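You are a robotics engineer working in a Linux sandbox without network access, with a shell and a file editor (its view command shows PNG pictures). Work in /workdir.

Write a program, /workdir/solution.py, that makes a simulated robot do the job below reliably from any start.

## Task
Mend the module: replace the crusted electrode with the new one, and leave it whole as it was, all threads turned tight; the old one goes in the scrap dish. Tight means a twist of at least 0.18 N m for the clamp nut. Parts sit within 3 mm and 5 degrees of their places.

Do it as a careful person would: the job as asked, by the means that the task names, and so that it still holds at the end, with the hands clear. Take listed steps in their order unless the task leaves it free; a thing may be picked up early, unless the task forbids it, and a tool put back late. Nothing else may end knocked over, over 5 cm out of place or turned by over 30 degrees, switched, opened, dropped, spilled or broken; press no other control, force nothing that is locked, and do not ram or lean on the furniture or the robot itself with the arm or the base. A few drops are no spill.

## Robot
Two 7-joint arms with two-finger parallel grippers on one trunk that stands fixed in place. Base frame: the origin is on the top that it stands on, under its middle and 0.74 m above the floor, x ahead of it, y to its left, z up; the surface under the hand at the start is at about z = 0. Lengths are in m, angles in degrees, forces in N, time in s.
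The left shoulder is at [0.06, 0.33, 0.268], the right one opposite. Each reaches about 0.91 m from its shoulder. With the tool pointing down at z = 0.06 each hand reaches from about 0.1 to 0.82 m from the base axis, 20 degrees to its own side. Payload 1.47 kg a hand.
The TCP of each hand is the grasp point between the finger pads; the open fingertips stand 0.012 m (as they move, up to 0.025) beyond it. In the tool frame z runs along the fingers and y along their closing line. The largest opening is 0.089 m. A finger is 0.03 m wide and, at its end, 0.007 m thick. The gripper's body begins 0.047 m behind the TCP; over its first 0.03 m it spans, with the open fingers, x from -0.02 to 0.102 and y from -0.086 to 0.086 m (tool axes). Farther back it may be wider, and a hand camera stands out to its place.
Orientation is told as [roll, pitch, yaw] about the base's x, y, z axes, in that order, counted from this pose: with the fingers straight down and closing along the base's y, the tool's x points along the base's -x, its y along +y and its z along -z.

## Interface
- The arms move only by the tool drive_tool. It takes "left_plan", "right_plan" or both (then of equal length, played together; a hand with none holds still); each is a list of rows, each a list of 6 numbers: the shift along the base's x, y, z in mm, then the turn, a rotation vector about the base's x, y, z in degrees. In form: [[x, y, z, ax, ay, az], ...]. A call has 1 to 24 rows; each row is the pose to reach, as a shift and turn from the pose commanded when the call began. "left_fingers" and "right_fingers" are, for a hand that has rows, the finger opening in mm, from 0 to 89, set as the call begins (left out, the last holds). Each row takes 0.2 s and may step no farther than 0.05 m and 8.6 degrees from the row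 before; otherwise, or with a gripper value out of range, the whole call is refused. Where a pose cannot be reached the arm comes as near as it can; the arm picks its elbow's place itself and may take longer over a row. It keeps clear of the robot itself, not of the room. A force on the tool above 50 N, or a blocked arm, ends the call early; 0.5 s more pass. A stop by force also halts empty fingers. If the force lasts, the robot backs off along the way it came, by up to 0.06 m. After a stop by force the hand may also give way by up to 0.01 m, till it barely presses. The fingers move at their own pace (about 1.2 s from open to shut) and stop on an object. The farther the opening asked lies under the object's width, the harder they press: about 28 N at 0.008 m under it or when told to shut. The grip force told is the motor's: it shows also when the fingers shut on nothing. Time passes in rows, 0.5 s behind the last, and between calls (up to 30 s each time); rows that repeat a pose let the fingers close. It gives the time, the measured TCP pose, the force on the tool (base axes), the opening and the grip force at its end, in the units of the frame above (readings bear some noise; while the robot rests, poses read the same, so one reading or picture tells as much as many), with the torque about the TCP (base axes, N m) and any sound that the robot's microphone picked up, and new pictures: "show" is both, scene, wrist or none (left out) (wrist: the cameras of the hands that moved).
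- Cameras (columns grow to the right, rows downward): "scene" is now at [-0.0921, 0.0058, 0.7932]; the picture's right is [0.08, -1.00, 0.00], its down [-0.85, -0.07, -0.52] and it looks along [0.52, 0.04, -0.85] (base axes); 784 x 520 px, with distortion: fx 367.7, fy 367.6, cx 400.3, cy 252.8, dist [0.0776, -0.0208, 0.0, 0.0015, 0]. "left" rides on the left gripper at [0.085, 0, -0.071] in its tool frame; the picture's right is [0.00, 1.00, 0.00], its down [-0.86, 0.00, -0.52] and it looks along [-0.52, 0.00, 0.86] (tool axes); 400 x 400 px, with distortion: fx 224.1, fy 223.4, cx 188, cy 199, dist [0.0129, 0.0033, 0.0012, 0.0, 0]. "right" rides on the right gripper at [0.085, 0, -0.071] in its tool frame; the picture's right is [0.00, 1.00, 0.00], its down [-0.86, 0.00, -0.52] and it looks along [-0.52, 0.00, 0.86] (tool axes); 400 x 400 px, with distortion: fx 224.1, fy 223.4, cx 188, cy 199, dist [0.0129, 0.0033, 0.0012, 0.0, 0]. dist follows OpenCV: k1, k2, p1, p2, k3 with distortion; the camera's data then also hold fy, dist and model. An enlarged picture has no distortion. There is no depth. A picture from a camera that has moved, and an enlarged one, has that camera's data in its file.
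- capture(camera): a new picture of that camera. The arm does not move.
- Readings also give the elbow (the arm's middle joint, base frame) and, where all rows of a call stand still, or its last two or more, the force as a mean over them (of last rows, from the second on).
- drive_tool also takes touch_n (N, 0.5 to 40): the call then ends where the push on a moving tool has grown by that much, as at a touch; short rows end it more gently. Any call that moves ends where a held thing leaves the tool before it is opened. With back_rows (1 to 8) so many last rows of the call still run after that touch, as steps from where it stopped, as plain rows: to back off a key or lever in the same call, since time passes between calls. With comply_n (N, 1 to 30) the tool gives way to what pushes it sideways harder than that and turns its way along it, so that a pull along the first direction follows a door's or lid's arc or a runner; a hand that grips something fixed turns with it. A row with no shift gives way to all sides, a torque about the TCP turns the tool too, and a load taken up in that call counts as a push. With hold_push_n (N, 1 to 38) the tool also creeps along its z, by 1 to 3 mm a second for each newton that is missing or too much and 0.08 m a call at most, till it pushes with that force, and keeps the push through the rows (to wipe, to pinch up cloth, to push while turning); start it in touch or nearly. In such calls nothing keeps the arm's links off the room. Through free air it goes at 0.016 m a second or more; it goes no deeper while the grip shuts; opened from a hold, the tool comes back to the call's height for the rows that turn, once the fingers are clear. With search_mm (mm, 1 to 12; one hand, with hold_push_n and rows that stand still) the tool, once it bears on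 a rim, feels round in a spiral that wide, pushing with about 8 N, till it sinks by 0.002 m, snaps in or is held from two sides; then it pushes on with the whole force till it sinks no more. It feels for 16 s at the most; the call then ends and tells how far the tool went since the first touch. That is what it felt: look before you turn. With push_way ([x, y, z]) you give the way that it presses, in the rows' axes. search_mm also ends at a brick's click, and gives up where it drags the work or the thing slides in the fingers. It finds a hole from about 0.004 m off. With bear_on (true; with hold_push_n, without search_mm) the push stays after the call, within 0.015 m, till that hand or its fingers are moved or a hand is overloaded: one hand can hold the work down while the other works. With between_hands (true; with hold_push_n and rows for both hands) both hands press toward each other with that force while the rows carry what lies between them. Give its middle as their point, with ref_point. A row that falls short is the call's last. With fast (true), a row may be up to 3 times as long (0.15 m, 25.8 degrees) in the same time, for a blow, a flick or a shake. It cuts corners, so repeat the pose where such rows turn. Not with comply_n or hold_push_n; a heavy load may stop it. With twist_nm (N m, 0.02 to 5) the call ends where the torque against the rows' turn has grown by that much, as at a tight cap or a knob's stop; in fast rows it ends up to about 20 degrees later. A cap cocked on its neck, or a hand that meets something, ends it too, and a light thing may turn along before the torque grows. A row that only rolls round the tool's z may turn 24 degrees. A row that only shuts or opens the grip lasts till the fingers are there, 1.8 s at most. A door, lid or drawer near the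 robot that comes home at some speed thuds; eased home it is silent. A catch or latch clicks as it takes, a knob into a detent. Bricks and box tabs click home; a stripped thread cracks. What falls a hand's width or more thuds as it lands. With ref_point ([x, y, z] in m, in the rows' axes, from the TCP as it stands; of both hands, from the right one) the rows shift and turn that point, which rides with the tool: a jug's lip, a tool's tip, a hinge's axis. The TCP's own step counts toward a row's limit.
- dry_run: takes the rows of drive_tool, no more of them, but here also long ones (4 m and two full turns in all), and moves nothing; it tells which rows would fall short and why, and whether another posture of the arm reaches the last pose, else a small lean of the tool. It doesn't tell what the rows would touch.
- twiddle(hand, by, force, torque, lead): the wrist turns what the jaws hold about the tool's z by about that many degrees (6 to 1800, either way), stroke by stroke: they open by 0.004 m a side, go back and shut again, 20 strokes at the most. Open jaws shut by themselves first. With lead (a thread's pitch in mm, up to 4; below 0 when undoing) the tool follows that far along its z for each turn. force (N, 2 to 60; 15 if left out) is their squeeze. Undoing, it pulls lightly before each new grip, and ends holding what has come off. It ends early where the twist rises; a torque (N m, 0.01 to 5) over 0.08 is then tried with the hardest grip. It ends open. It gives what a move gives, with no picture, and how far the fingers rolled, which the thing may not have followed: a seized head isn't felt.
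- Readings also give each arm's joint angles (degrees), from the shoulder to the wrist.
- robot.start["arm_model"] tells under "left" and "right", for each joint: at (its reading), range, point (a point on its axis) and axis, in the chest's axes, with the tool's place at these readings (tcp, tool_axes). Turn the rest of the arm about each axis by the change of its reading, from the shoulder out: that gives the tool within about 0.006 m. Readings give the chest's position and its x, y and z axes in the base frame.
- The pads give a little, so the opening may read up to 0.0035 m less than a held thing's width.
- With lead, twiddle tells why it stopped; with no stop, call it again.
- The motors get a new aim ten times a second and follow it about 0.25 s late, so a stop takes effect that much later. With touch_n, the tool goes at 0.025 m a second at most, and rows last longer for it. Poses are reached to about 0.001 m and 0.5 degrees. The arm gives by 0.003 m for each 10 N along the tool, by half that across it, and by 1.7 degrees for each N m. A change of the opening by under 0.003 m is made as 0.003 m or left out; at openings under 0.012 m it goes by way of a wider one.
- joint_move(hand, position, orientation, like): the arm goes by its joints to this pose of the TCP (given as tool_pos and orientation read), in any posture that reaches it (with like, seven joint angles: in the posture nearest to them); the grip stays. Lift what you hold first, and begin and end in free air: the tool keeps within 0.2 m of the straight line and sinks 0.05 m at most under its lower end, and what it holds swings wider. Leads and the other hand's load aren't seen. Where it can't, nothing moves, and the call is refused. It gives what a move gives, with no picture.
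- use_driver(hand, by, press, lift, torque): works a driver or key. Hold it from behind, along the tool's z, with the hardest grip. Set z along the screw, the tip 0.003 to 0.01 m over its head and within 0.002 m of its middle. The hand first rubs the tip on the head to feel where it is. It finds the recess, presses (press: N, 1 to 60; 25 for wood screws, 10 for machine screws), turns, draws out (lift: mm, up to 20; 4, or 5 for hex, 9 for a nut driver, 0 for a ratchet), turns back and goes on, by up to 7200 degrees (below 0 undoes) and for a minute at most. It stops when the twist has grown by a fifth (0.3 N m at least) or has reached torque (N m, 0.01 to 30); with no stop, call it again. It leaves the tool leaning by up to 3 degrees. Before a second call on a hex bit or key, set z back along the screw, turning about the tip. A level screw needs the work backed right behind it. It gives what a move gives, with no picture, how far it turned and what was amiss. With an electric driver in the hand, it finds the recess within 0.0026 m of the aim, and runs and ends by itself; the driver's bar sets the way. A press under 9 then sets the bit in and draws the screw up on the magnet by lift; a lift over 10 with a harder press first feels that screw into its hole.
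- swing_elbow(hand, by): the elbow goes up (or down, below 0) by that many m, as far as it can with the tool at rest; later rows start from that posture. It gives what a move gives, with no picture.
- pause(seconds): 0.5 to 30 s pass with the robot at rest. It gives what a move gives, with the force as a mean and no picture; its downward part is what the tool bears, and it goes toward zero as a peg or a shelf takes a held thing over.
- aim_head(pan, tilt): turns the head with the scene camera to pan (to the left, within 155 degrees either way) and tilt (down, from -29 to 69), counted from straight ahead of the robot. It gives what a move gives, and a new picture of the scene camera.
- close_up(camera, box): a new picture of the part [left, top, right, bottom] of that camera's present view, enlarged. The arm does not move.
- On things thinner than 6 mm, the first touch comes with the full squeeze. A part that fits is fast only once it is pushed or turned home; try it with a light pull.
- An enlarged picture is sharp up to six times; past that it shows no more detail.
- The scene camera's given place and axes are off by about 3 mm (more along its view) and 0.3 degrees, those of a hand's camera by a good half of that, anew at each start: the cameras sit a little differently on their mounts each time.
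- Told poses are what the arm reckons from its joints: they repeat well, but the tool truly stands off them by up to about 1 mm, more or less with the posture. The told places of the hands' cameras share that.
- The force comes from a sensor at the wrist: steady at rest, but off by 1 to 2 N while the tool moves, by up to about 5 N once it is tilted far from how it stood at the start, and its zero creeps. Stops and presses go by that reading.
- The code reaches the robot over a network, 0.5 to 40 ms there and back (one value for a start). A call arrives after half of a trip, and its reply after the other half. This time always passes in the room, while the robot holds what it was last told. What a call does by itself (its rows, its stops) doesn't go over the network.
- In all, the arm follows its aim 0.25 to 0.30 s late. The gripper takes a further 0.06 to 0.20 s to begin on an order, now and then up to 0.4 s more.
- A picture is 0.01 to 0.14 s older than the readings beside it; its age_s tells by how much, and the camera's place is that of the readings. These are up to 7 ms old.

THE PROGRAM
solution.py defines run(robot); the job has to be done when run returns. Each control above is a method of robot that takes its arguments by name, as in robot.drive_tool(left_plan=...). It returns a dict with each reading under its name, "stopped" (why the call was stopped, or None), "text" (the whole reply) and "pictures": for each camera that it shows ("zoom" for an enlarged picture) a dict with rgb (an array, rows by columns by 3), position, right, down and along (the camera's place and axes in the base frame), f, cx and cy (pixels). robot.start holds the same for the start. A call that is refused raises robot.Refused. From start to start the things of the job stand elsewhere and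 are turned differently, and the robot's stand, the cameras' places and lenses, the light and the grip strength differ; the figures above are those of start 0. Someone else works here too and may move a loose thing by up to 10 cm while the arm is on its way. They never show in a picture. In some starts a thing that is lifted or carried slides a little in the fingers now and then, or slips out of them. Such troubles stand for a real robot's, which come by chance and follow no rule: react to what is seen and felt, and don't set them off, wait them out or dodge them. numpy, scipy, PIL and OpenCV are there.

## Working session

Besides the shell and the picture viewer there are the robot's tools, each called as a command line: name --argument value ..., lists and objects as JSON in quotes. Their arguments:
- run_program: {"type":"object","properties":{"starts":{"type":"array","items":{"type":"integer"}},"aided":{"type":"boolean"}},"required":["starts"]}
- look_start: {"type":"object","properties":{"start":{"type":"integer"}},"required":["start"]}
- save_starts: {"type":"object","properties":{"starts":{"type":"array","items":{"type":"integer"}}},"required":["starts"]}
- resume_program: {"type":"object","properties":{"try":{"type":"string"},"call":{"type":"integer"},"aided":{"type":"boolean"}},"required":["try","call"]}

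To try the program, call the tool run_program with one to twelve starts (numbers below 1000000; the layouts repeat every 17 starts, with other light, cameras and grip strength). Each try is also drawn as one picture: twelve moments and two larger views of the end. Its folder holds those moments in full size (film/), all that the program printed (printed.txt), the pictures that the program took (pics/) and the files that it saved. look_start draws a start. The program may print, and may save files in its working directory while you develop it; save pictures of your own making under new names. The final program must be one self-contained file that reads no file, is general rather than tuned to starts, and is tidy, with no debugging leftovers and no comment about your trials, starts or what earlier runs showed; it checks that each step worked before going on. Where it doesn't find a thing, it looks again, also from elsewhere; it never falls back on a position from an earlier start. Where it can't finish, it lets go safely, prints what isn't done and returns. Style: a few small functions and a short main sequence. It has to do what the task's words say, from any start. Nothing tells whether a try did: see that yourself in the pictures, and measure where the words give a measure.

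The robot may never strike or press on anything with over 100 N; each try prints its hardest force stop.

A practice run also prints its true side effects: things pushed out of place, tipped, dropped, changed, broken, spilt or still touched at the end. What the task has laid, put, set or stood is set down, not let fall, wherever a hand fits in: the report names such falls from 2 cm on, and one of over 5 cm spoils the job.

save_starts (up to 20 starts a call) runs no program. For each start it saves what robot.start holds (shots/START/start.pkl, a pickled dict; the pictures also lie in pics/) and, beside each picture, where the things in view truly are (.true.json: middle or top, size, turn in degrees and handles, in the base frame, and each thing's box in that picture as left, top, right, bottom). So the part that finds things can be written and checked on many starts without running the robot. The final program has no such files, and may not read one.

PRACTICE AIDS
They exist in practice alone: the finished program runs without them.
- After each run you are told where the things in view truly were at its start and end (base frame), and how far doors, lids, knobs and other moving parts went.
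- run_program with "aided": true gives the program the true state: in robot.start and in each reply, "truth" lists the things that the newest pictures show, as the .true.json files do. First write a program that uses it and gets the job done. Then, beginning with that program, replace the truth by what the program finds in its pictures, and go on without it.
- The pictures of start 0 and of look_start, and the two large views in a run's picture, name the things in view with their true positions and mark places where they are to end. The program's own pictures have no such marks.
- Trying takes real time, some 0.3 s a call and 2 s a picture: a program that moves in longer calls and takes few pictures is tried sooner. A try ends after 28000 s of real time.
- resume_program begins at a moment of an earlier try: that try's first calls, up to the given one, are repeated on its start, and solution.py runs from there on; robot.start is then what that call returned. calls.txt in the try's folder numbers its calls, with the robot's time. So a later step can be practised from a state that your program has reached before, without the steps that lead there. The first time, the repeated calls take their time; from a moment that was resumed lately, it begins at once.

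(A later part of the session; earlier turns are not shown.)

View /tmp/m0.png

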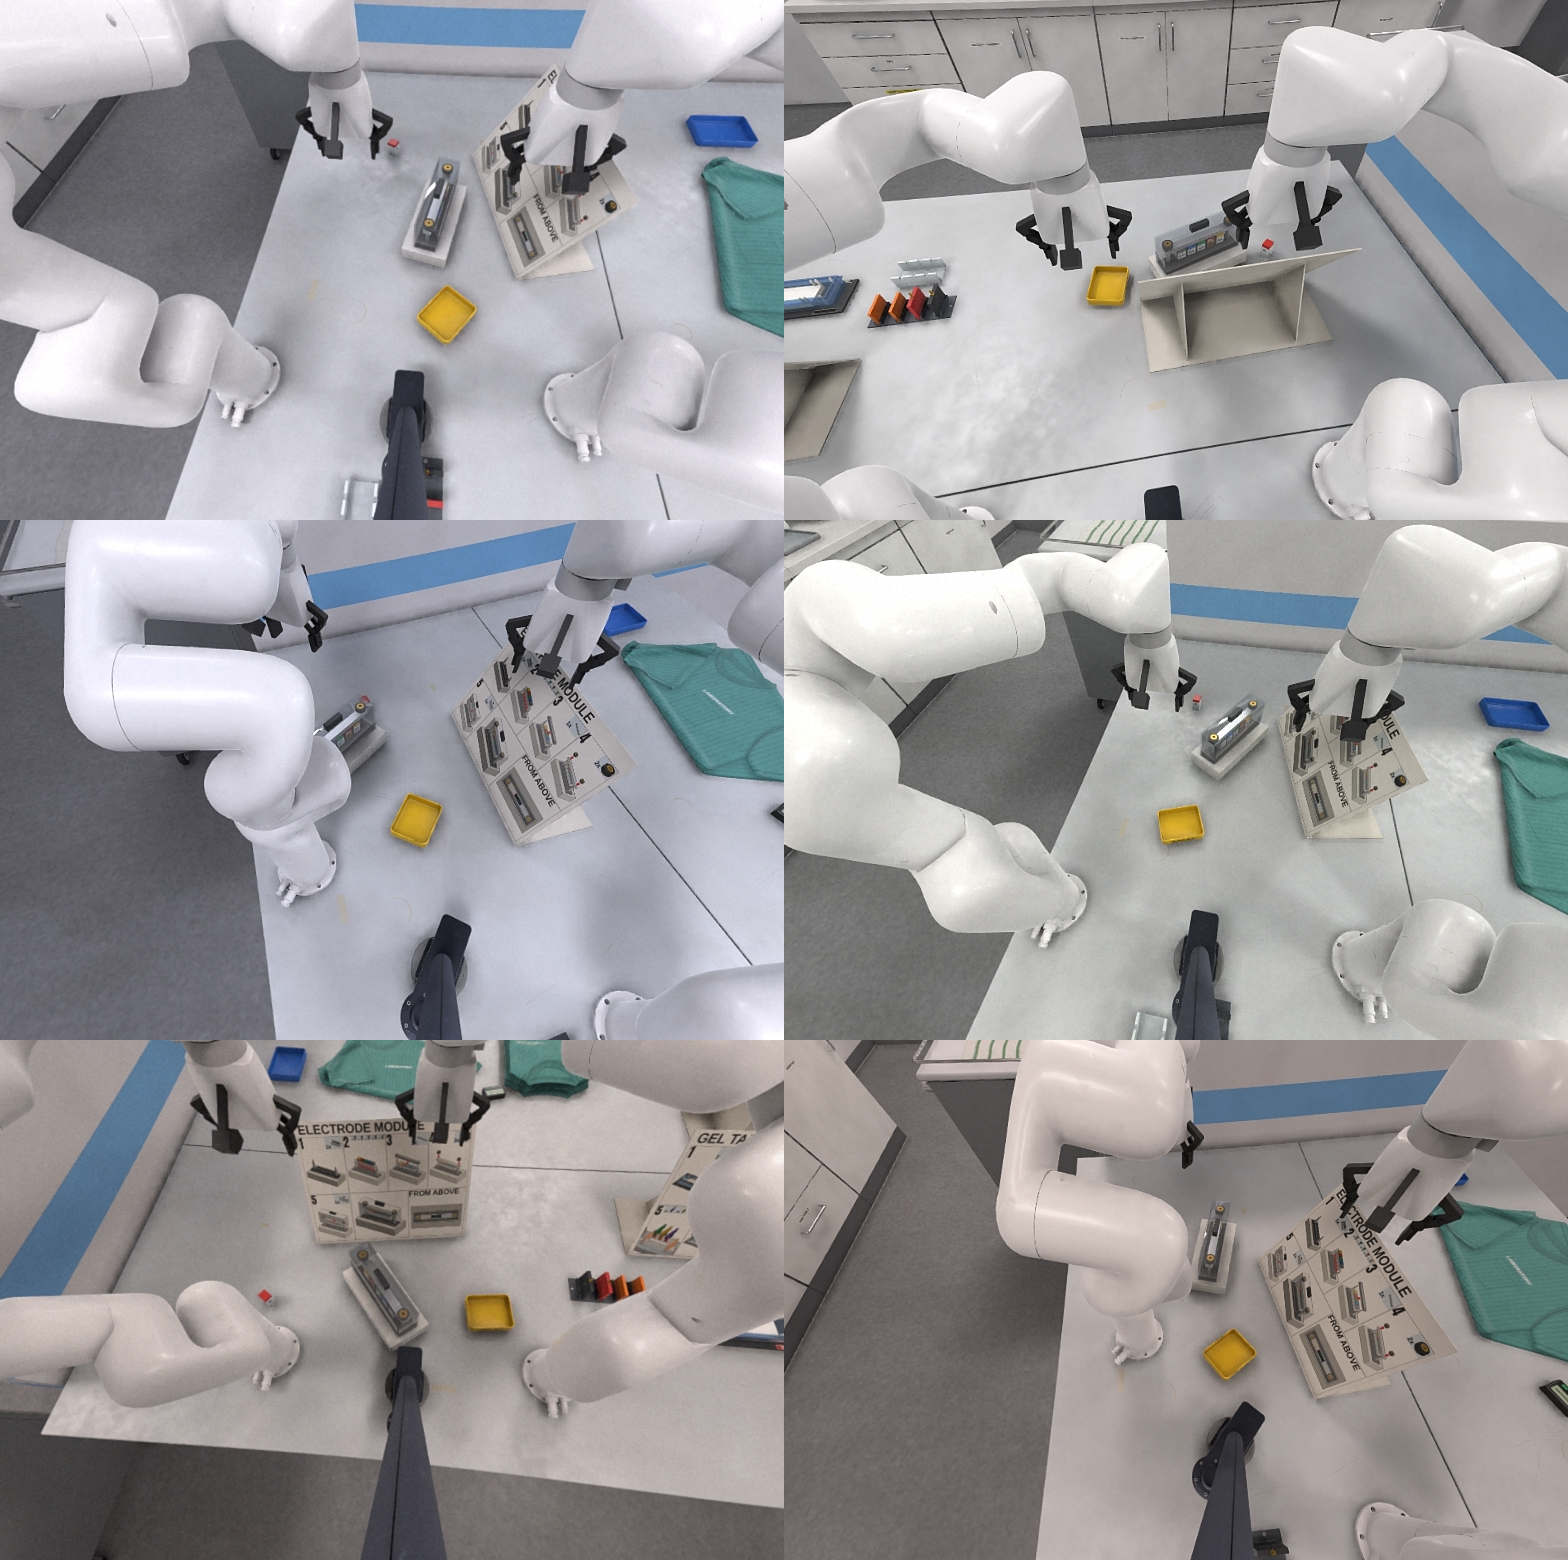

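View /tmp/m6.png

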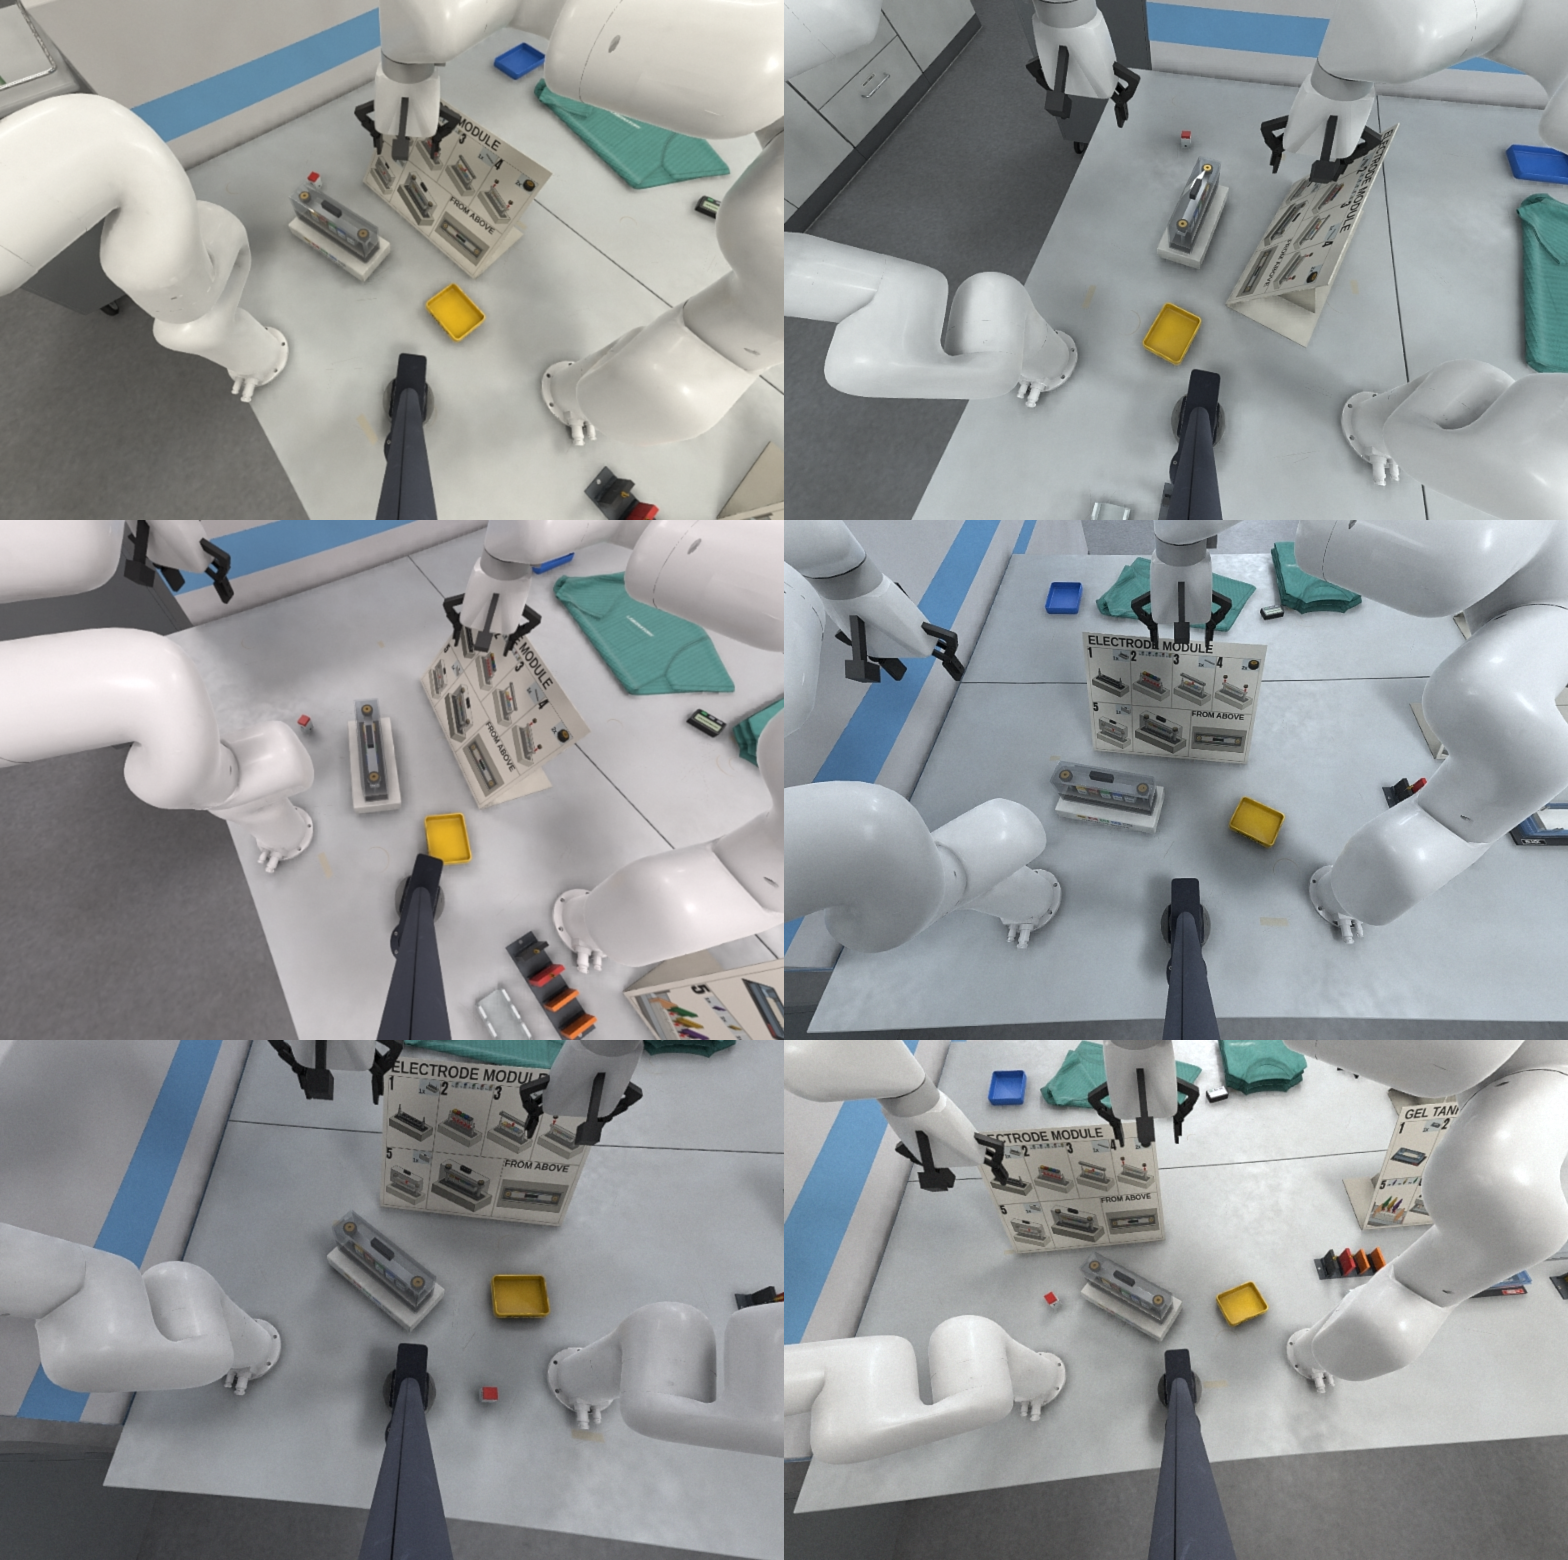

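View /tmp/m12.png

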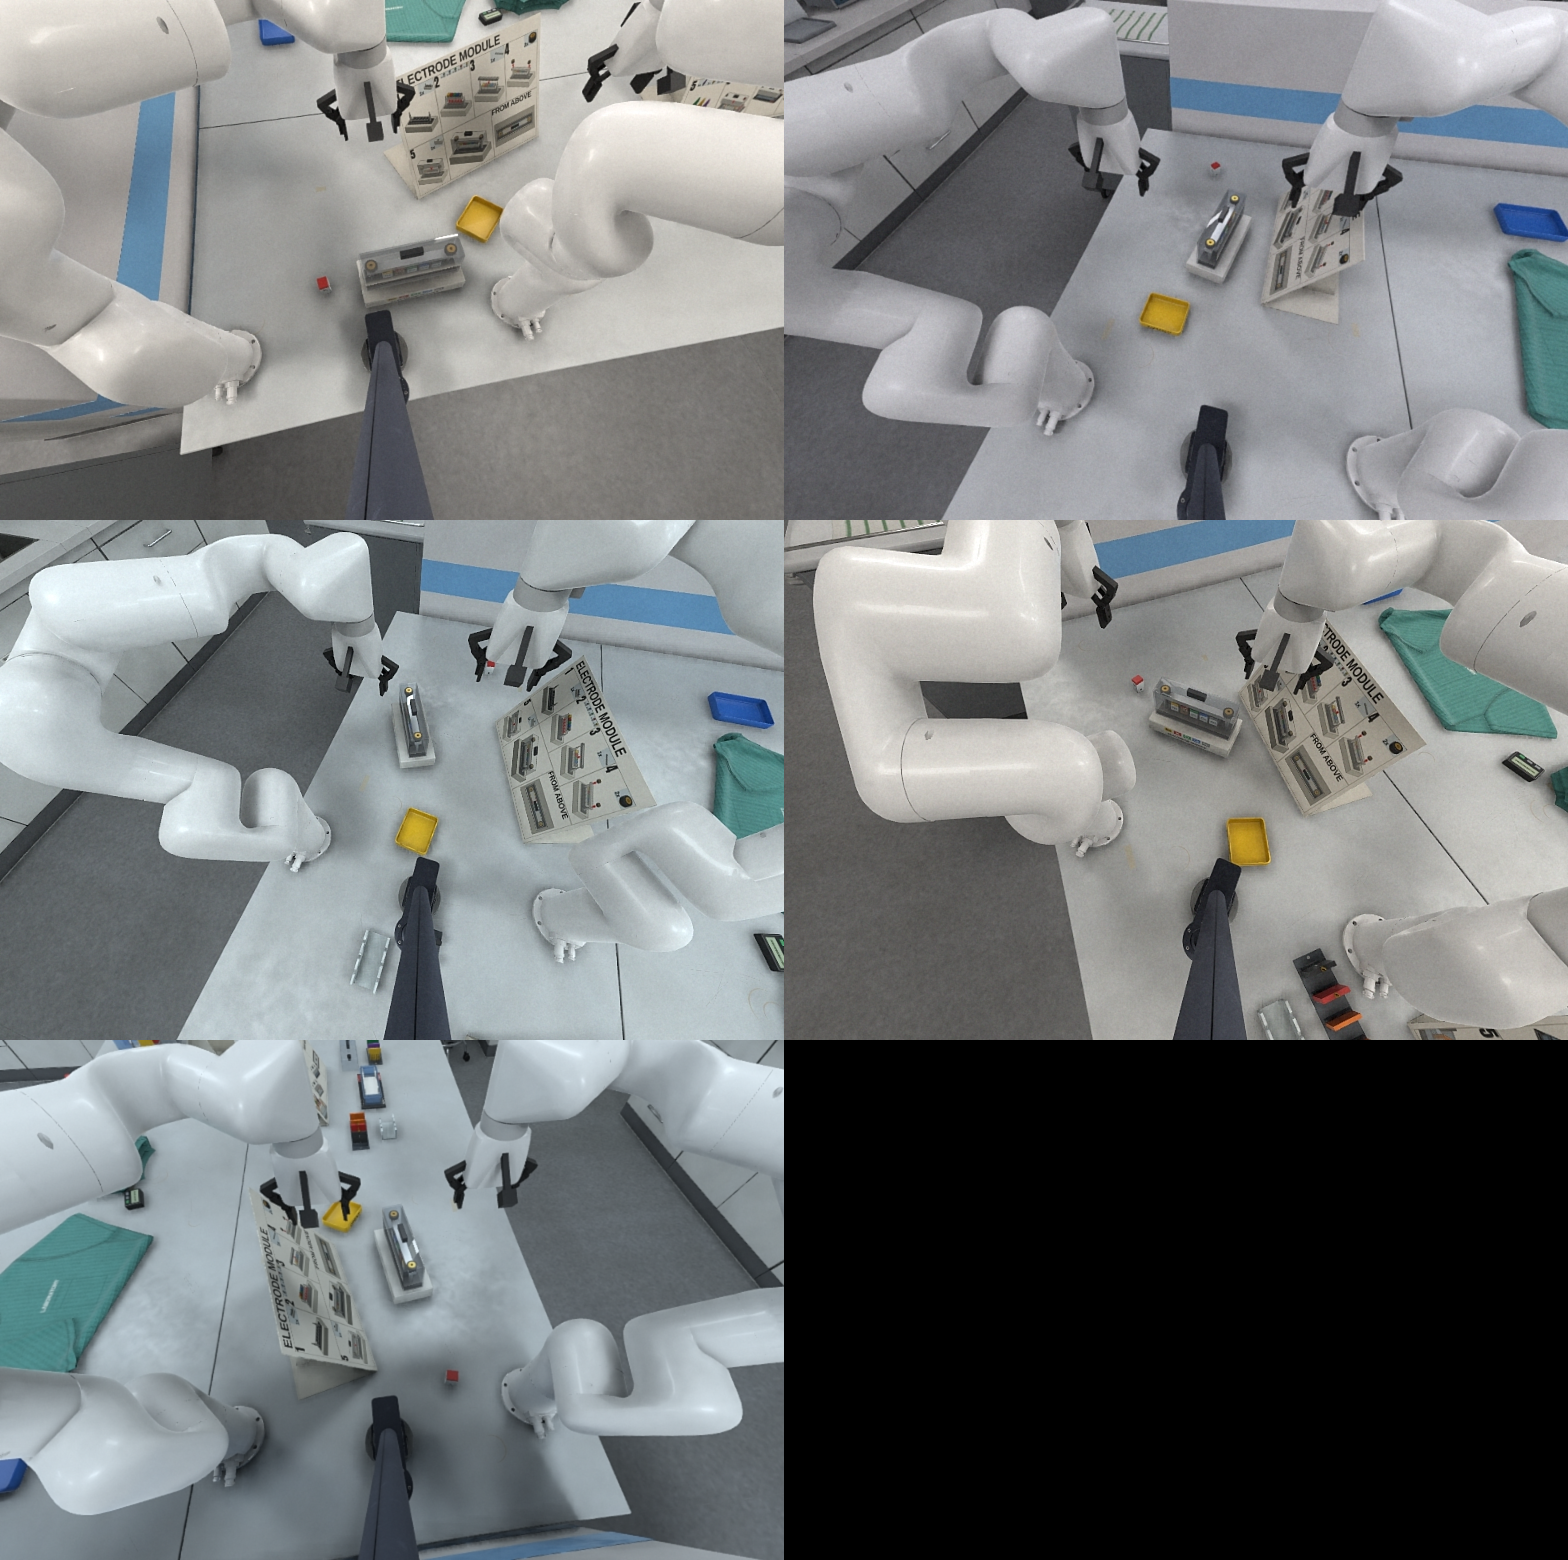

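```bash
cd /workdir; cat > solution.py <<'E'
import numpy as np
from PIL import Image
def run(robot):
    def z(name, cam, box):
        r = robot.close_up(camera=cam, box=box)
        p = r['pictures']['zoom']
        print(name, {k:(v if k!='rgb' else v.shape) for k,v in p.items()})
        print(r.keys())
        print(r['text'])
    z('leaf','scene',[290,100,490,250])
    z('leaf1','scene',[295,120,395,190])
    z('leaf2','scene',[385,120,485,190])
    z('leaf3','scene',[295,175,405,245])
    z('leaf4','scene',[385,175,485,245])
    z('mod','scene',[260,230,390,320])
E
```

```text
(no output)
```

run_program --starts '[9]' --aided true

```text
start 9: the program ran to its end; ended at 0 s after 6 calls; force stops 0; side effects: none; picture: runs/002_start9/film.png
truly, at the start (base frame, m): electrode module middle [0.279, 0.176, 0.061], turned -102.0 degrees; sodium electrode middle [0.291, 0.23, 0.076], turned -102.0 degrees; chloride electrode middle [0.279, 0.176, 0.076], turned -102.0 degrees; calcium electrode middle [0.274, 0.148, 0.076], turned -102.0 degrees; reference electrode middle [0.268, 0.121, 0.076], turned -102.0 degrees; clamp bar middle [0.279, 0.176, 0.105], turned -102.0 degrees; clamp nut middle [0.298, 0.262, 0.119], turned -102.0 degrees; clamp nut middle [0.261, 0.09, 0.119], turned -102.0 degrees; electrode cover middle [0.279, 0.176, 0.1], turned -102.0 degrees; crusted electrode middle [0.285, 0.203, 0.076], turned -102.0 degrees; dish top [0.226, -0.174, 0.004], turned -119.0 degrees; module leaflet middle [0.515, 0.025, 0.133], turned -97.0 degrees
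truly, at the end (base frame, m): electrode module middle [0.279, 0.176, 0.061], turned -102.0 degrees; sodium electrode middle [0.291, 0.23, 0.076], turned -102.0 degrees; chloride electrode middle [0.279, 0.176, 0.076], turned -102.0 degrees; calcium electrode middle [0.274, 0.148, 0.076], turned -102.0 degrees; reference electrode middle [0.268, 0.121, 0.076], turned -102.0 degrees; clamp bar middle [0.279, 0.176, 0.105], turned -102.0 degrees; clamp nut middle [0.298, 0.262, 0.119], turned -102.0 degrees; clamp nut middle [0.261, 0.09, 0.119], turned -102.0 degrees; electrode cover middle [0.279, 0.176, 0.1], turned -102.0 degrees; crusted electrode middle [0.285, 0.203, 0.076], turned -102.0 degrees; dish top [0.226, -0.174, 0.004], turned -119.0 degrees; module leaflet middle [0.515, 0.025, 0.133], turned -97.0 degrees
leaf {'position': array([-0.0928, -0.0008,  0.7921]), 'right': array([-0.0126, -0.9999,  0.    ]), 'down': array([-0.8621,  0.0108, -0.5067]), 'along': array([ 0.5066, -0.0064, -0.8621]), 'f': 1204.4, 'cx': 427.9, 'cy': 530.2, 'age_s': 0.048, 'rgb': (521, 784, 3)}
dict_keys(['stopped', 'text', '3.52 times; it has an f, cx and cy of its own', 'truth', 'pictures'])
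3.52 times; it has an f, cx and cy of its own
leaf1 {'position': array([-0.0928, -0.0008,  0.7921]), 'right': array([-0.0125, -0.9999,  0.    ]), 'down': array([-0.8621,  0.0108, -0.5067]), 'along': array([ 0.5066, -0.0063, -0.8621]), 'f': 2576.5, 'cx': 805.3, 'cy': 989.4, 'age_s': 0.025, 'rgb': (521, 784, 3)}
dict_keys(['stopped', 'text', '7.53 times; it has an f, cx and cy of its own', 'truth', 'pictures'])
7.53 times; it has an f, cx and cy of its own
leaf2 {'position': array([-0.0928, -0.0008,  0.7921]), 'right': array([-0.0125, -0.9999,  0.    ]), 'down': array([-0.8621,  0.0108, -0.5067]), 'along': array([ 0.5066, -0.0063, -0.8621]), 'f': 2579.5, 'cx': 133.2, 'cy': 990.5, 'age_s': 0.045, 'rgb': (521, 784, 3)}
dict_keys(['stopped', 'text', '7.54 times; it has an f, cx and cy of its own', 'truth', 'pictures'])
7.54 times; it has an f, cx and cy of its own
leaf3 {'position': array([-0.0928, -0.0008,  0.7921]), 'right': array([-0.0125, -0.9999,  0.    ]), 'down': array([-0.8621,  0.0108, -0.5067]), 'along': array([ 0.5066, -0.0063, -0.8621]), 'f': 2453.4, 'cx': 750.2, 'cy': 565.7, 'age_s': 0.032, 'rgb': (521, 784, 3)}
dict_keys(['stopped', 'text', '7.17 times; it has an f, cx and cy of its own', 'truth', 'pictures'])
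7.17 times; it has an f, cx and cy of its own
leaf4 {'position': array([-0.0928, -0.0008,  0.7921]), 'right': array([-0.0125, -0.9999,  0.    ]), 'down': array([-0.8621,  0.0108, -0.5067]), 'along': array([ 0.5066, -0.0063, -0.8621]), 'f': 2553.0, 'cx': 134.9, 'cy': 578.1, 'age_s': 0.042, 'rgb': (521, 784, 3)}
dict_keys(['stopped', 'text', '7.46 times; it has an f, cx and cy of its own', 'truth', 'pictures'])
7.46 times; it has an f, cx and cy of its own
mod {'position': array([-0.0928, -0.0008,  0.7921]), 'right': array([-0.0125, -0.9999,  0.    ]), 'down': array([-0.8621,  0.0107, -0.5067]), 'along': array([ 0.5066, -0.0063, -0.8621]), 'f': 1984.4, 'cx': 824.2, 'cy': 132.0, 'age_s': 0.029, 'rgb': (521, 784, 3)}
dict_keys(['stopped', 'text', '5.80 times; it has an f, cx and cy of its own', 'truth', 'pictures'])
5.80 times; it has an f, cx and cy of its own
```

```bash
cd /workdir; ls -R runs/002_start9; cat runs/002_start9/calls.txt; python3 - <<'E'
from PIL import Image
import glob
fs=sorted(glob.glob('/workdir/runs/002_start9/pics/*zoom*.png'))
W=Image.new('RGB',(784*2,521*3))
for i,f in enumerate(fs): W.paste(Image.open(f),((i%2)*784,(i//2)*521))
W.save('/tmp/m.png')
E
```

```text
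runs/002_start9:
calls.txt
film
film.png
pics
printed.txt
solution.py

runs/002_start9/film:
00_0s.png
01_0s.png
02_0s.png
03_0s.png
04_0s.png
05_0s.png
06_0s.png
07_0s.png
08_0s.png
09_0s.png
10_0s.png
11_0s.png

runs/002_start9/pics:
000_left.json
000_left.png
000_right.json
000_right.png
000_scene.json
000_scene.png
001_zoom.json
001_zoom.png
002_zoom.json
002_zoom.png
003_zoom.json
003_zoom.png
004_zoom.json
004_zoom.png
005_zoom.json
005_zoom.png
006_zoom.json
006_zoom.png
1 0.0 s close_up
2 0.0 s close_up
3 0.1 s close_up
4 0.1 s close_up
5 0.1 s close_up
6 0.1 s close_up
```

View /tmp/m.png

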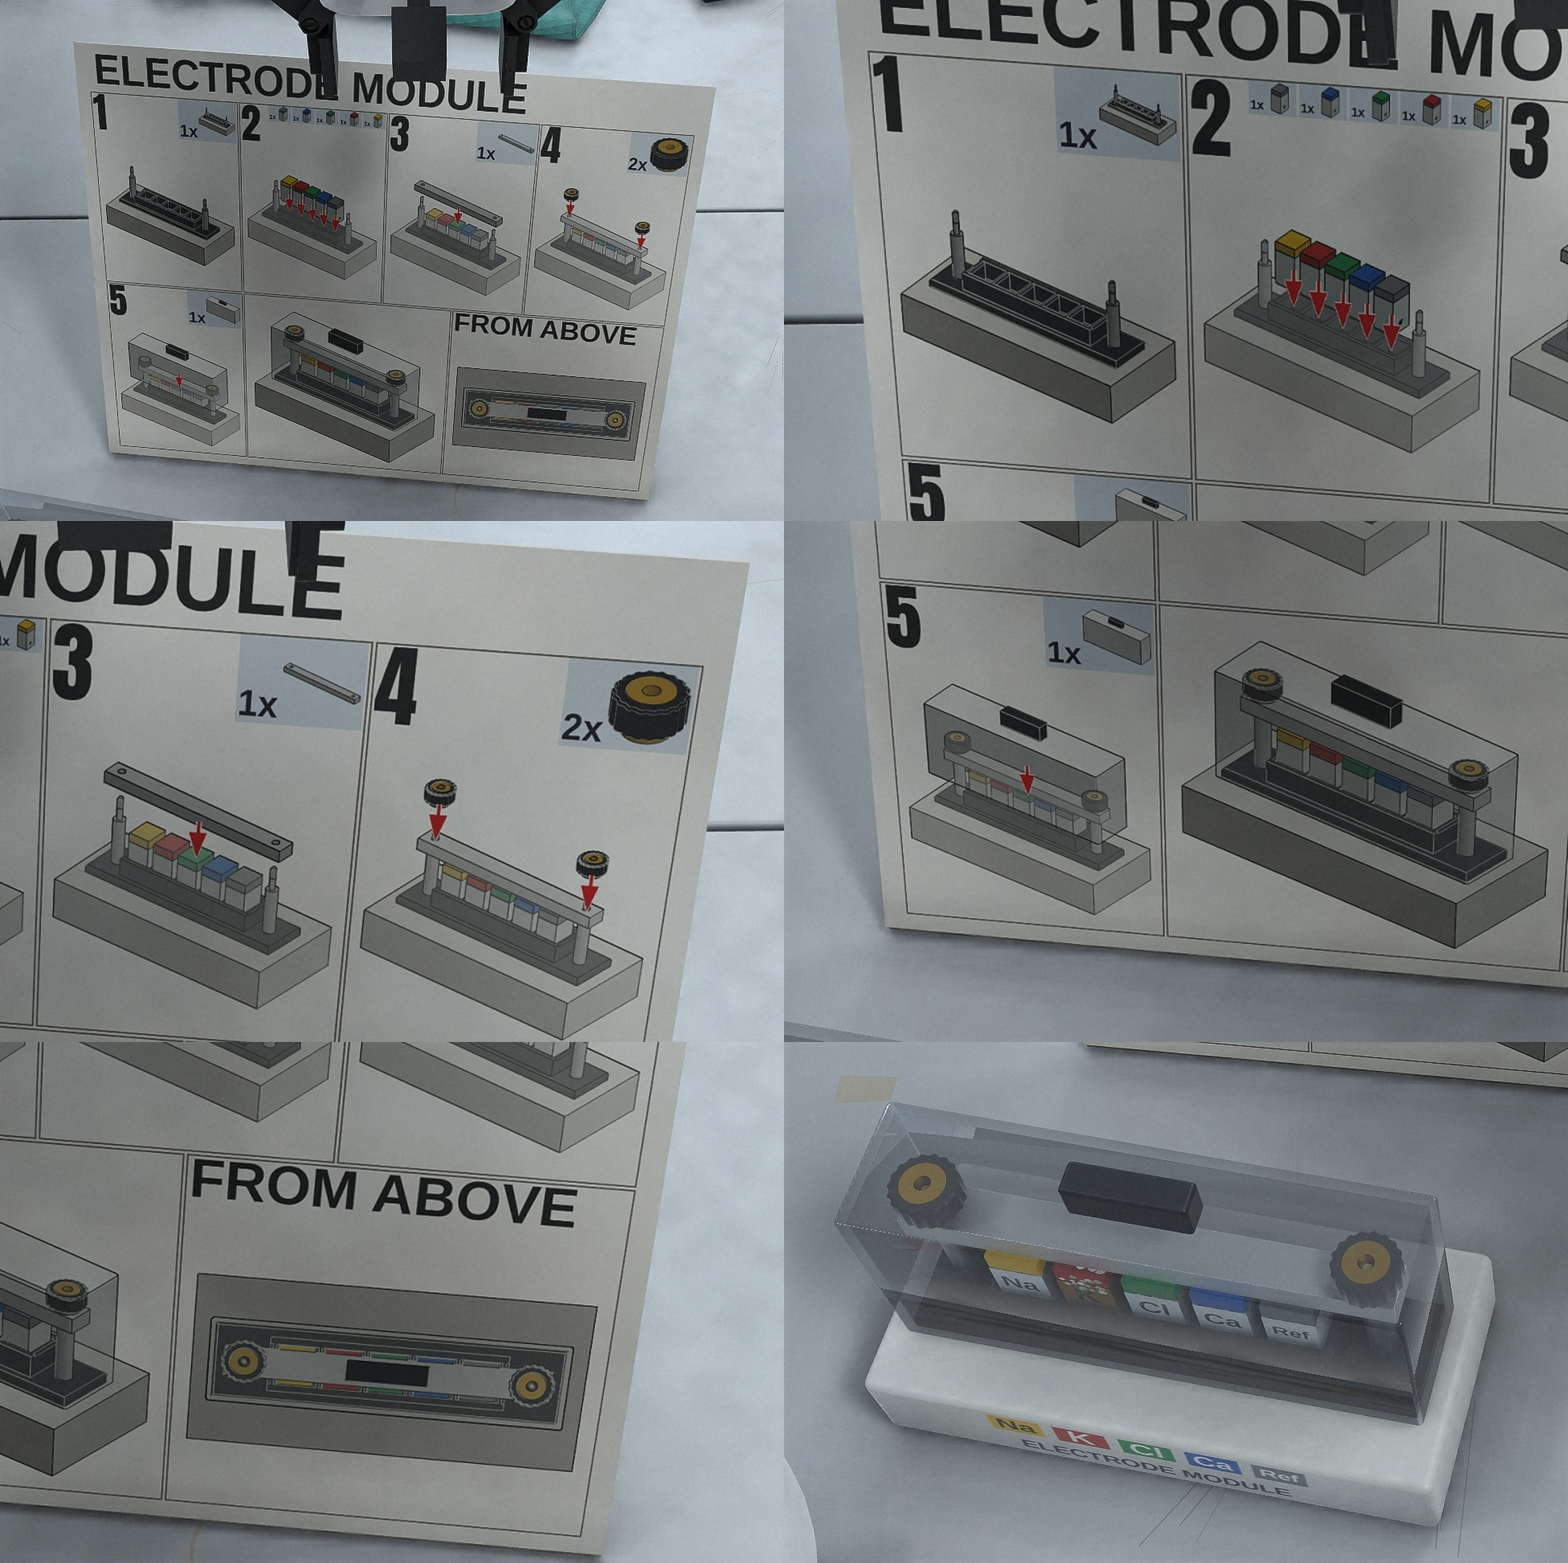

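```bash
mkdir -p /workdir/dev; cd /workdir; cat > dev/lib.py <<'E'
import numpy as np, pickle
from scipy.spatial.transform import Rotation as Rot
R0=np.diag([-1.,1.,-1.])
def rot(yaw,pitch=0,roll=0): return Rot.from_euler('xyz',[roll,pitch,yaw],degrees=True).as_matrix()@R0
class Dev:
    def __init__(s,robot):
        s.r=robot; s.last=dict(robot.start); s.n=0; s.truth=robot.start.get('truth')
    def call(s,name,quiet=True,**kw):
        r=getattr(s.r,name)(**kw)
        s.last.update({k:v for k,v in r.items() if k.startswith(('left','right','time'))})
        if 'truth' in r: s.truth=r['truth']
        if not quiet or r.get('stopped'): print('>>',name,{k:v for k,v in kw.items() if 'plan' not in k},'\n',r['text'])
        return r
    def pose(s,h):
        return np.array(s.last[h+'_tool_pos']), Rot.from_euler('xyz',s.last[h+'_orientation'],degrees=True).as_matrix()@R0
    def brief(s,h,tag=''):
        L=s.last
        print(tag,'t',L['time'],h,L[h+'_tool_pos'],L[h+'_orientation'],'F',L[h+'_contact_force'],'T',L[h+'_wrist_torque'],'gap',L[h+'_finger_gap'],L[h+'_grasp_force'],'q',L[h+'_joint angles'])
    def move(s,h,p,R=None,step=0.04,astep=8,fingers=None,quiet=True,**kw):
        for _ in range(10):
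            p0,Ra=s.pose(h)
            Rb=Ra if R is None else R
            d=np.array(p)-p0; w=Rot.from_matrix(Rb@Ra.T).as_rotvec(degrees=True)
            n=max(1,int(np.ceil(max(np.linalg.norm(d)/step,np.linalg.norm(w)/astep))))
            rows=[list(np.r_[d*1000,w]*(i+1)/n) for i in range(min(n,24))]
            a={h+'_plan':rows}
            if fingers is not None: a[h+'_fingers']=fingers
            r=s.call('drive_tool',quiet=quiet,**a,**kw)
            if n<=24 or r['stopped']: return r
    def rel(s,h,d,**kw): return s.move(h,s.pose(h)[0]+d,**kw)
    def grip(s,h,mm,quiet=True): return s.call('drive_tool',quiet=quiet,**{h+'_plan':[[0]*6],h+'_fingers':mm})
    def thing(s,name):
        t=s.truth['things'] if isinstance(s.truth,dict) else s.truth
        return [x for x in t if x['name']==name]
    def zoom(s,cam,box): return s.call('close_up',camera=cam,box=box)['pictures']['zoom']
    def cap(s,cam): return s.call('capture',camera=cam)['pictures'][cam]
E
cat > dev/mont.py <<'E'
import sys,glob
from PIL import Image, ImageDraw
fs=sys.argv[2:]; n=int(sys.argv[1])
ims=[Image.open(f).convert('RGB') for f in fs]
w=max(i.width for i in ims); h=max(i.height for i in ims)
W=Image.new('RGB',(w*n,h*((len(ims)+n-1)//n)))
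for i,(f,im) in enumerate(zip(fs,ims)):
    ImageDraw.Draw(im).text((3,3),f.split('/')[-1],fill=(255,0,255))
    W.paste(im,((i%n)*w,(i//n)*h))
W.save('/tmp/m.png')
E
cat > dev/e1.py <<'E'
def run(robot):
    D=Dev(robot); h='left'
    print(D.truth)
    m=D.thing('electrode module')[0]; c=np.array(m['centre']); yaw=m['yaw']-180
    u=np.array([np.cos(np.radians(yaw)),np.sin(np.radians(yaw)),0]); v=np.array([-u[1],u[0],0])
    c[2]=0
    print(robot.dry_run(left_plan=[[400,0,-250,0,0,0],[400,0,-250,0,0,90],[0,0,0,0,0,-170]]))
    D.move('right',[0.2,-0.4,0.4],rot(0)); D.brief('right')
    D.move(h,c+[0,0,0.25],rot(yaw),quiet=False); D.cap(h)
    D.move(h,c+[0,0,0.20],rot(yaw)); D.brief(h); D.cap(h)
    D.move(h,c+[0,0,0.20],rot(yaw),fingers=40); D.brief(h)
    D.move(h,c+[0,0,0.165],rot(yaw)); D.brief(h); D.cap(h)
    D.grip(h,0,quiet=False); D.cap(h)
    D.rel(h,[0,0,0.02],step=0.005); D.brief(h)
    D.rel(h,[0,0,0.09],step=0.015); D.brief(h); D.cap(h); D.cap('scene'); print(D.truth)
    D.rel(h,[0,0.2,0]); D.brief(h)
    D.move(h,np.r_[D.pose(h)[0][:2],0.135]); D.brief(h)
    D.rel(h,[0,0,-0.03],step=0.003,touch_n=3,quiet=False); D.brief(h)
    D.grip(h,50); D.brief(h)
    D.rel(h,[0,0,0.1]); D.cap(h)
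    D.move(h,c+[0,0,0.22],rot(yaw),fingers=89); D.cap(h)
    D.move(h,c-u*0.088+[0,0,0.16],rot(yaw)); D.cap(h); D.zoom(h,[120,150,260,290])
    print(D.truth)
E
cat dev/lib.py dev/e1.py > solution.py
```

```text
(no output)
```

run_program --starts '[0]' --aided true

```text
start 0: the program ran to its end; ended at 24 s after 26 calls; force stops 0; side effects: none; picture: runs/003_start0/film.png
truly, at the start (base frame, m): electrode module middle [0.478, -0.039, 0.061], turned 167.0 degrees; sodium electrode middle [0.533, -0.051, 0.076], turned 167.0 degrees; new electrode middle [0.732, 0.093, 0.023], turned -27.0 degrees; chloride electrode middle [0.478, -0.039, 0.076], turned 167.0 degrees; calcium electrode middle [0.451, -0.033, 0.076], turned 167.0 degrees; reference electrode middle [0.424, -0.027, 0.076], turned 167.0 degrees; clamp bar middle [0.478, -0.039, 0.105], turned 167.0 degrees; clamp nut middle [0.564, -0.058, 0.119], turned 167.0 degrees; clamp nut middle [0.392, -0.02, 0.119], turned 167.0 degrees; electrode cover middle [0.478, -0.039, 0.1], turned 167.0 degrees; crusted electrode middle [0.506, -0.045, 0.076], turned 167.0 degrees; dish top [0.226, -0.074, 0.004], turned 142.0 degrees; module leaflet middle [0.558, -0.283, 0.133], turned -166.0 degrees; scrap dish middle [0.226, -0.074, 0.013], turned 142.0 degrees
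truly, at the end (base frame, m): electrode module middle [0.478, -0.039, 0.061], turned 167.0 degrees; sodium electrode middle [0.533, -0.051, 0.076], turned 167.0 degrees; new electrode middle [0.732, 0.093, 0.023], turned -27.0 degrees; chloride electrode middle [0.478, -0.039, 0.076], turned 167.0 degrees; calcium electrode middle [0.451, -0.033, 0.076], turned 167.0 degrees; reference electrode middle [0.424, -0.027, 0.076], turned 167.0 degrees; clamp bar middle [0.478, -0.039, 0.105], turned 167.0 degrees; clamp nut middle [0.564, -0.058, 0.119], turned 167.0 degrees; clamp nut middle [0.392, -0.02, 0.119], turned 167.0 degrees; electrode cover middle [0.479, 0.16, 0.055], turned 167.0 degrees; crusted electrode middle [0.506, -0.045, 0.076], turned 167.0 degrees; dish top [0.226, -0.074, 0.004], turned 142.0 degrees; scrap dish middle [0.226, -0.074, 0.013], turned 142.0 degrees; module leaflet middle [0.558, -0.283, 0.133], turned -166.0 degrees
.0]]
head pan, tilt: [4.9, 58.7]
stopped in row 8 (left hand): the force on the tool changed by as much as was asked; the commanded pose now lies on the row's line, as far along as the tool got
 t 18.1 left [0.4777, 0.1613, 0.1197] [0.0, -0.1, -12.8] F [0.1, -0.5, -1.6] T [0.08, 0.01, 0.0] gap 0.0141 27.8 q [62.6, 6.7, -41.0, 130.1, 6.2, 44.9, -175.4]
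 t 19.4 left [0.4777, 0.1613, 0.1196] [0.0, -0.1, -12.8] F [0.4, -0.6, 0.1] T [0.09, 0.05, 0.0] gap 0.0495 0.0 q [62.6, 6.7, -41.0, 130.1, 6.2, 44.9, -175.4]
[{'name': 'electrode module', 'centre': [0.478, -0.039, 0.061], 'size': [0.24, 0.11, 0.122], 'yaw': 167.0, 'tilt': 0, 'foot_top_z': [0.0, 0.122]}, {'name': 'sodium electrode', 'centre': [0.533, -0.051, 0.076], 'size': [0.022, 0.026, 0.046], 'yaw': 167.0, 'tilt': 0, 'foot_top_z': [0.053, 0.099]}, {'name': 'new electrode', 'centre': [0.732, 0.093, 0.023], 'size': [0.022, 0.026, 0.046], 'yaw': -27.0, 'tilt': 0, 'foot_top_z': [0.0, 0.046]}, {'name': 'chloride electrode', 'centre': [0.478, -0.039, 0.076], 'size': [0.022, 0.026, 0.046], 'yaw': 167.0, 'tilt': 0, 'foot_top_z': [0.053, 0.099]}, {'name': 'calcium electrode', 'centre': [0.451, -0.033, 0.076], 'size': [0.022, 0.026, 0.046], 'yaw': 167.0, 'tilt': 0, 'foot_top_z': [0.053, 0.099]}, {'name': 'reference electrode', 'centre': [0.424, -0.027, 0.076], 'size': [0.022, 0.026, 0.046], 'yaw': 167.0, 'tilt': 0, 'foot_top_z': [0.053, 0.099]}, {'name': 'clamp bar', 'centre': [0.478, -0.039, 0.105], 'size': [0.2, 0.02, 0.012], 'yaw': 167.0, 'tilt': 0, 'foot_top_z': [0.099, 0.111]}, {'name': 'clamp nut', 'centre': [0.564, -0.058, 0.119], 'size': [0.028, 0.028, 0.016], 'yaw': 167.0, 'tilt': 0, 'foot_top_z': [0.111, 0.127]}, {'name': 'clamp nut', 'centre': [0.392, -0.02, 0.119], 'size': [0.028, 0.028, 0.016], 'yaw': 167.0, 'tilt': 0, 'foot_top_z': [0.111, 0.127]}, {'name': 'electrode cover', 'centre': [0.479, 0.16, 0.055], 'size': [0.22, 0.056, 0.11], 'yaw': 167.0, 'tilt': 0, 'foot_top_z': [0.0, 0.11]}, {'name': 'crusted electrode', 'centre': [0.506, -0.045, 0.076], 'size': [0.022, 0.026, 0.046], 'yaw': 167.0, 'tilt': 0, 'foot_top_z': [0.053, 0.099]}, {'name': 'dish', 'top': [0.226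, -0.074, 0.004], 'size': [0.104, 0.084], 'yaw': 142.0}, {'name': 'scrap dish', 'centre': [0.226, -0.074, 0.013], 'size': [0.11, 0.09, 0.025], 'yaw': 142.0, 'tilt': 0, 'foot_top_z': [0.0, 0.025]}, {'name': 'module leaflet', 'centre': [0.558, -0.283, 0.133], 'size': [0.42, 0.193, 0.265], 'yaw': -166.0, 'tilt': 0, 'foot_top_z': [0.0, 0.265]}]
```

```bash
cd /workdir; R=$(ls -d runs/* | tail -1); cat $R/calls.txt | tr '\n' ';'; python3 dev/mont.py 4 $(ls $R/pics/*left.png $R/pics/*zoom.png | sort)
```

```text
1 0.1 s dry_run;2 2.0 s drive_tool;3 4.4 s drive_tool;4 4.4 s capture;5 6.2 s drive_tool;6 6.2 s capture;7 7.5 s drive_tool;8 8.3 s drive_tool;9 8.3 s capture;10 9.6 s drive_tool;11 9.6 s capture;12 11.0 s drive_tool;13 12.9 s drive_tool;14 12.9 s capture;15 12.9 s capture;16 14.7 s drive_tool;17 16.0 s drive_tool;18 18.1 s drive_tool;19 19.4 s drive_tool;20 20.6 s drive_tool;21 20.6 s capture;22 22.4 s drive_tool;23 22.4 s capture;24 24.4 s drive_tool;25 24.4 s capture;26 24.4 s close_up;
```

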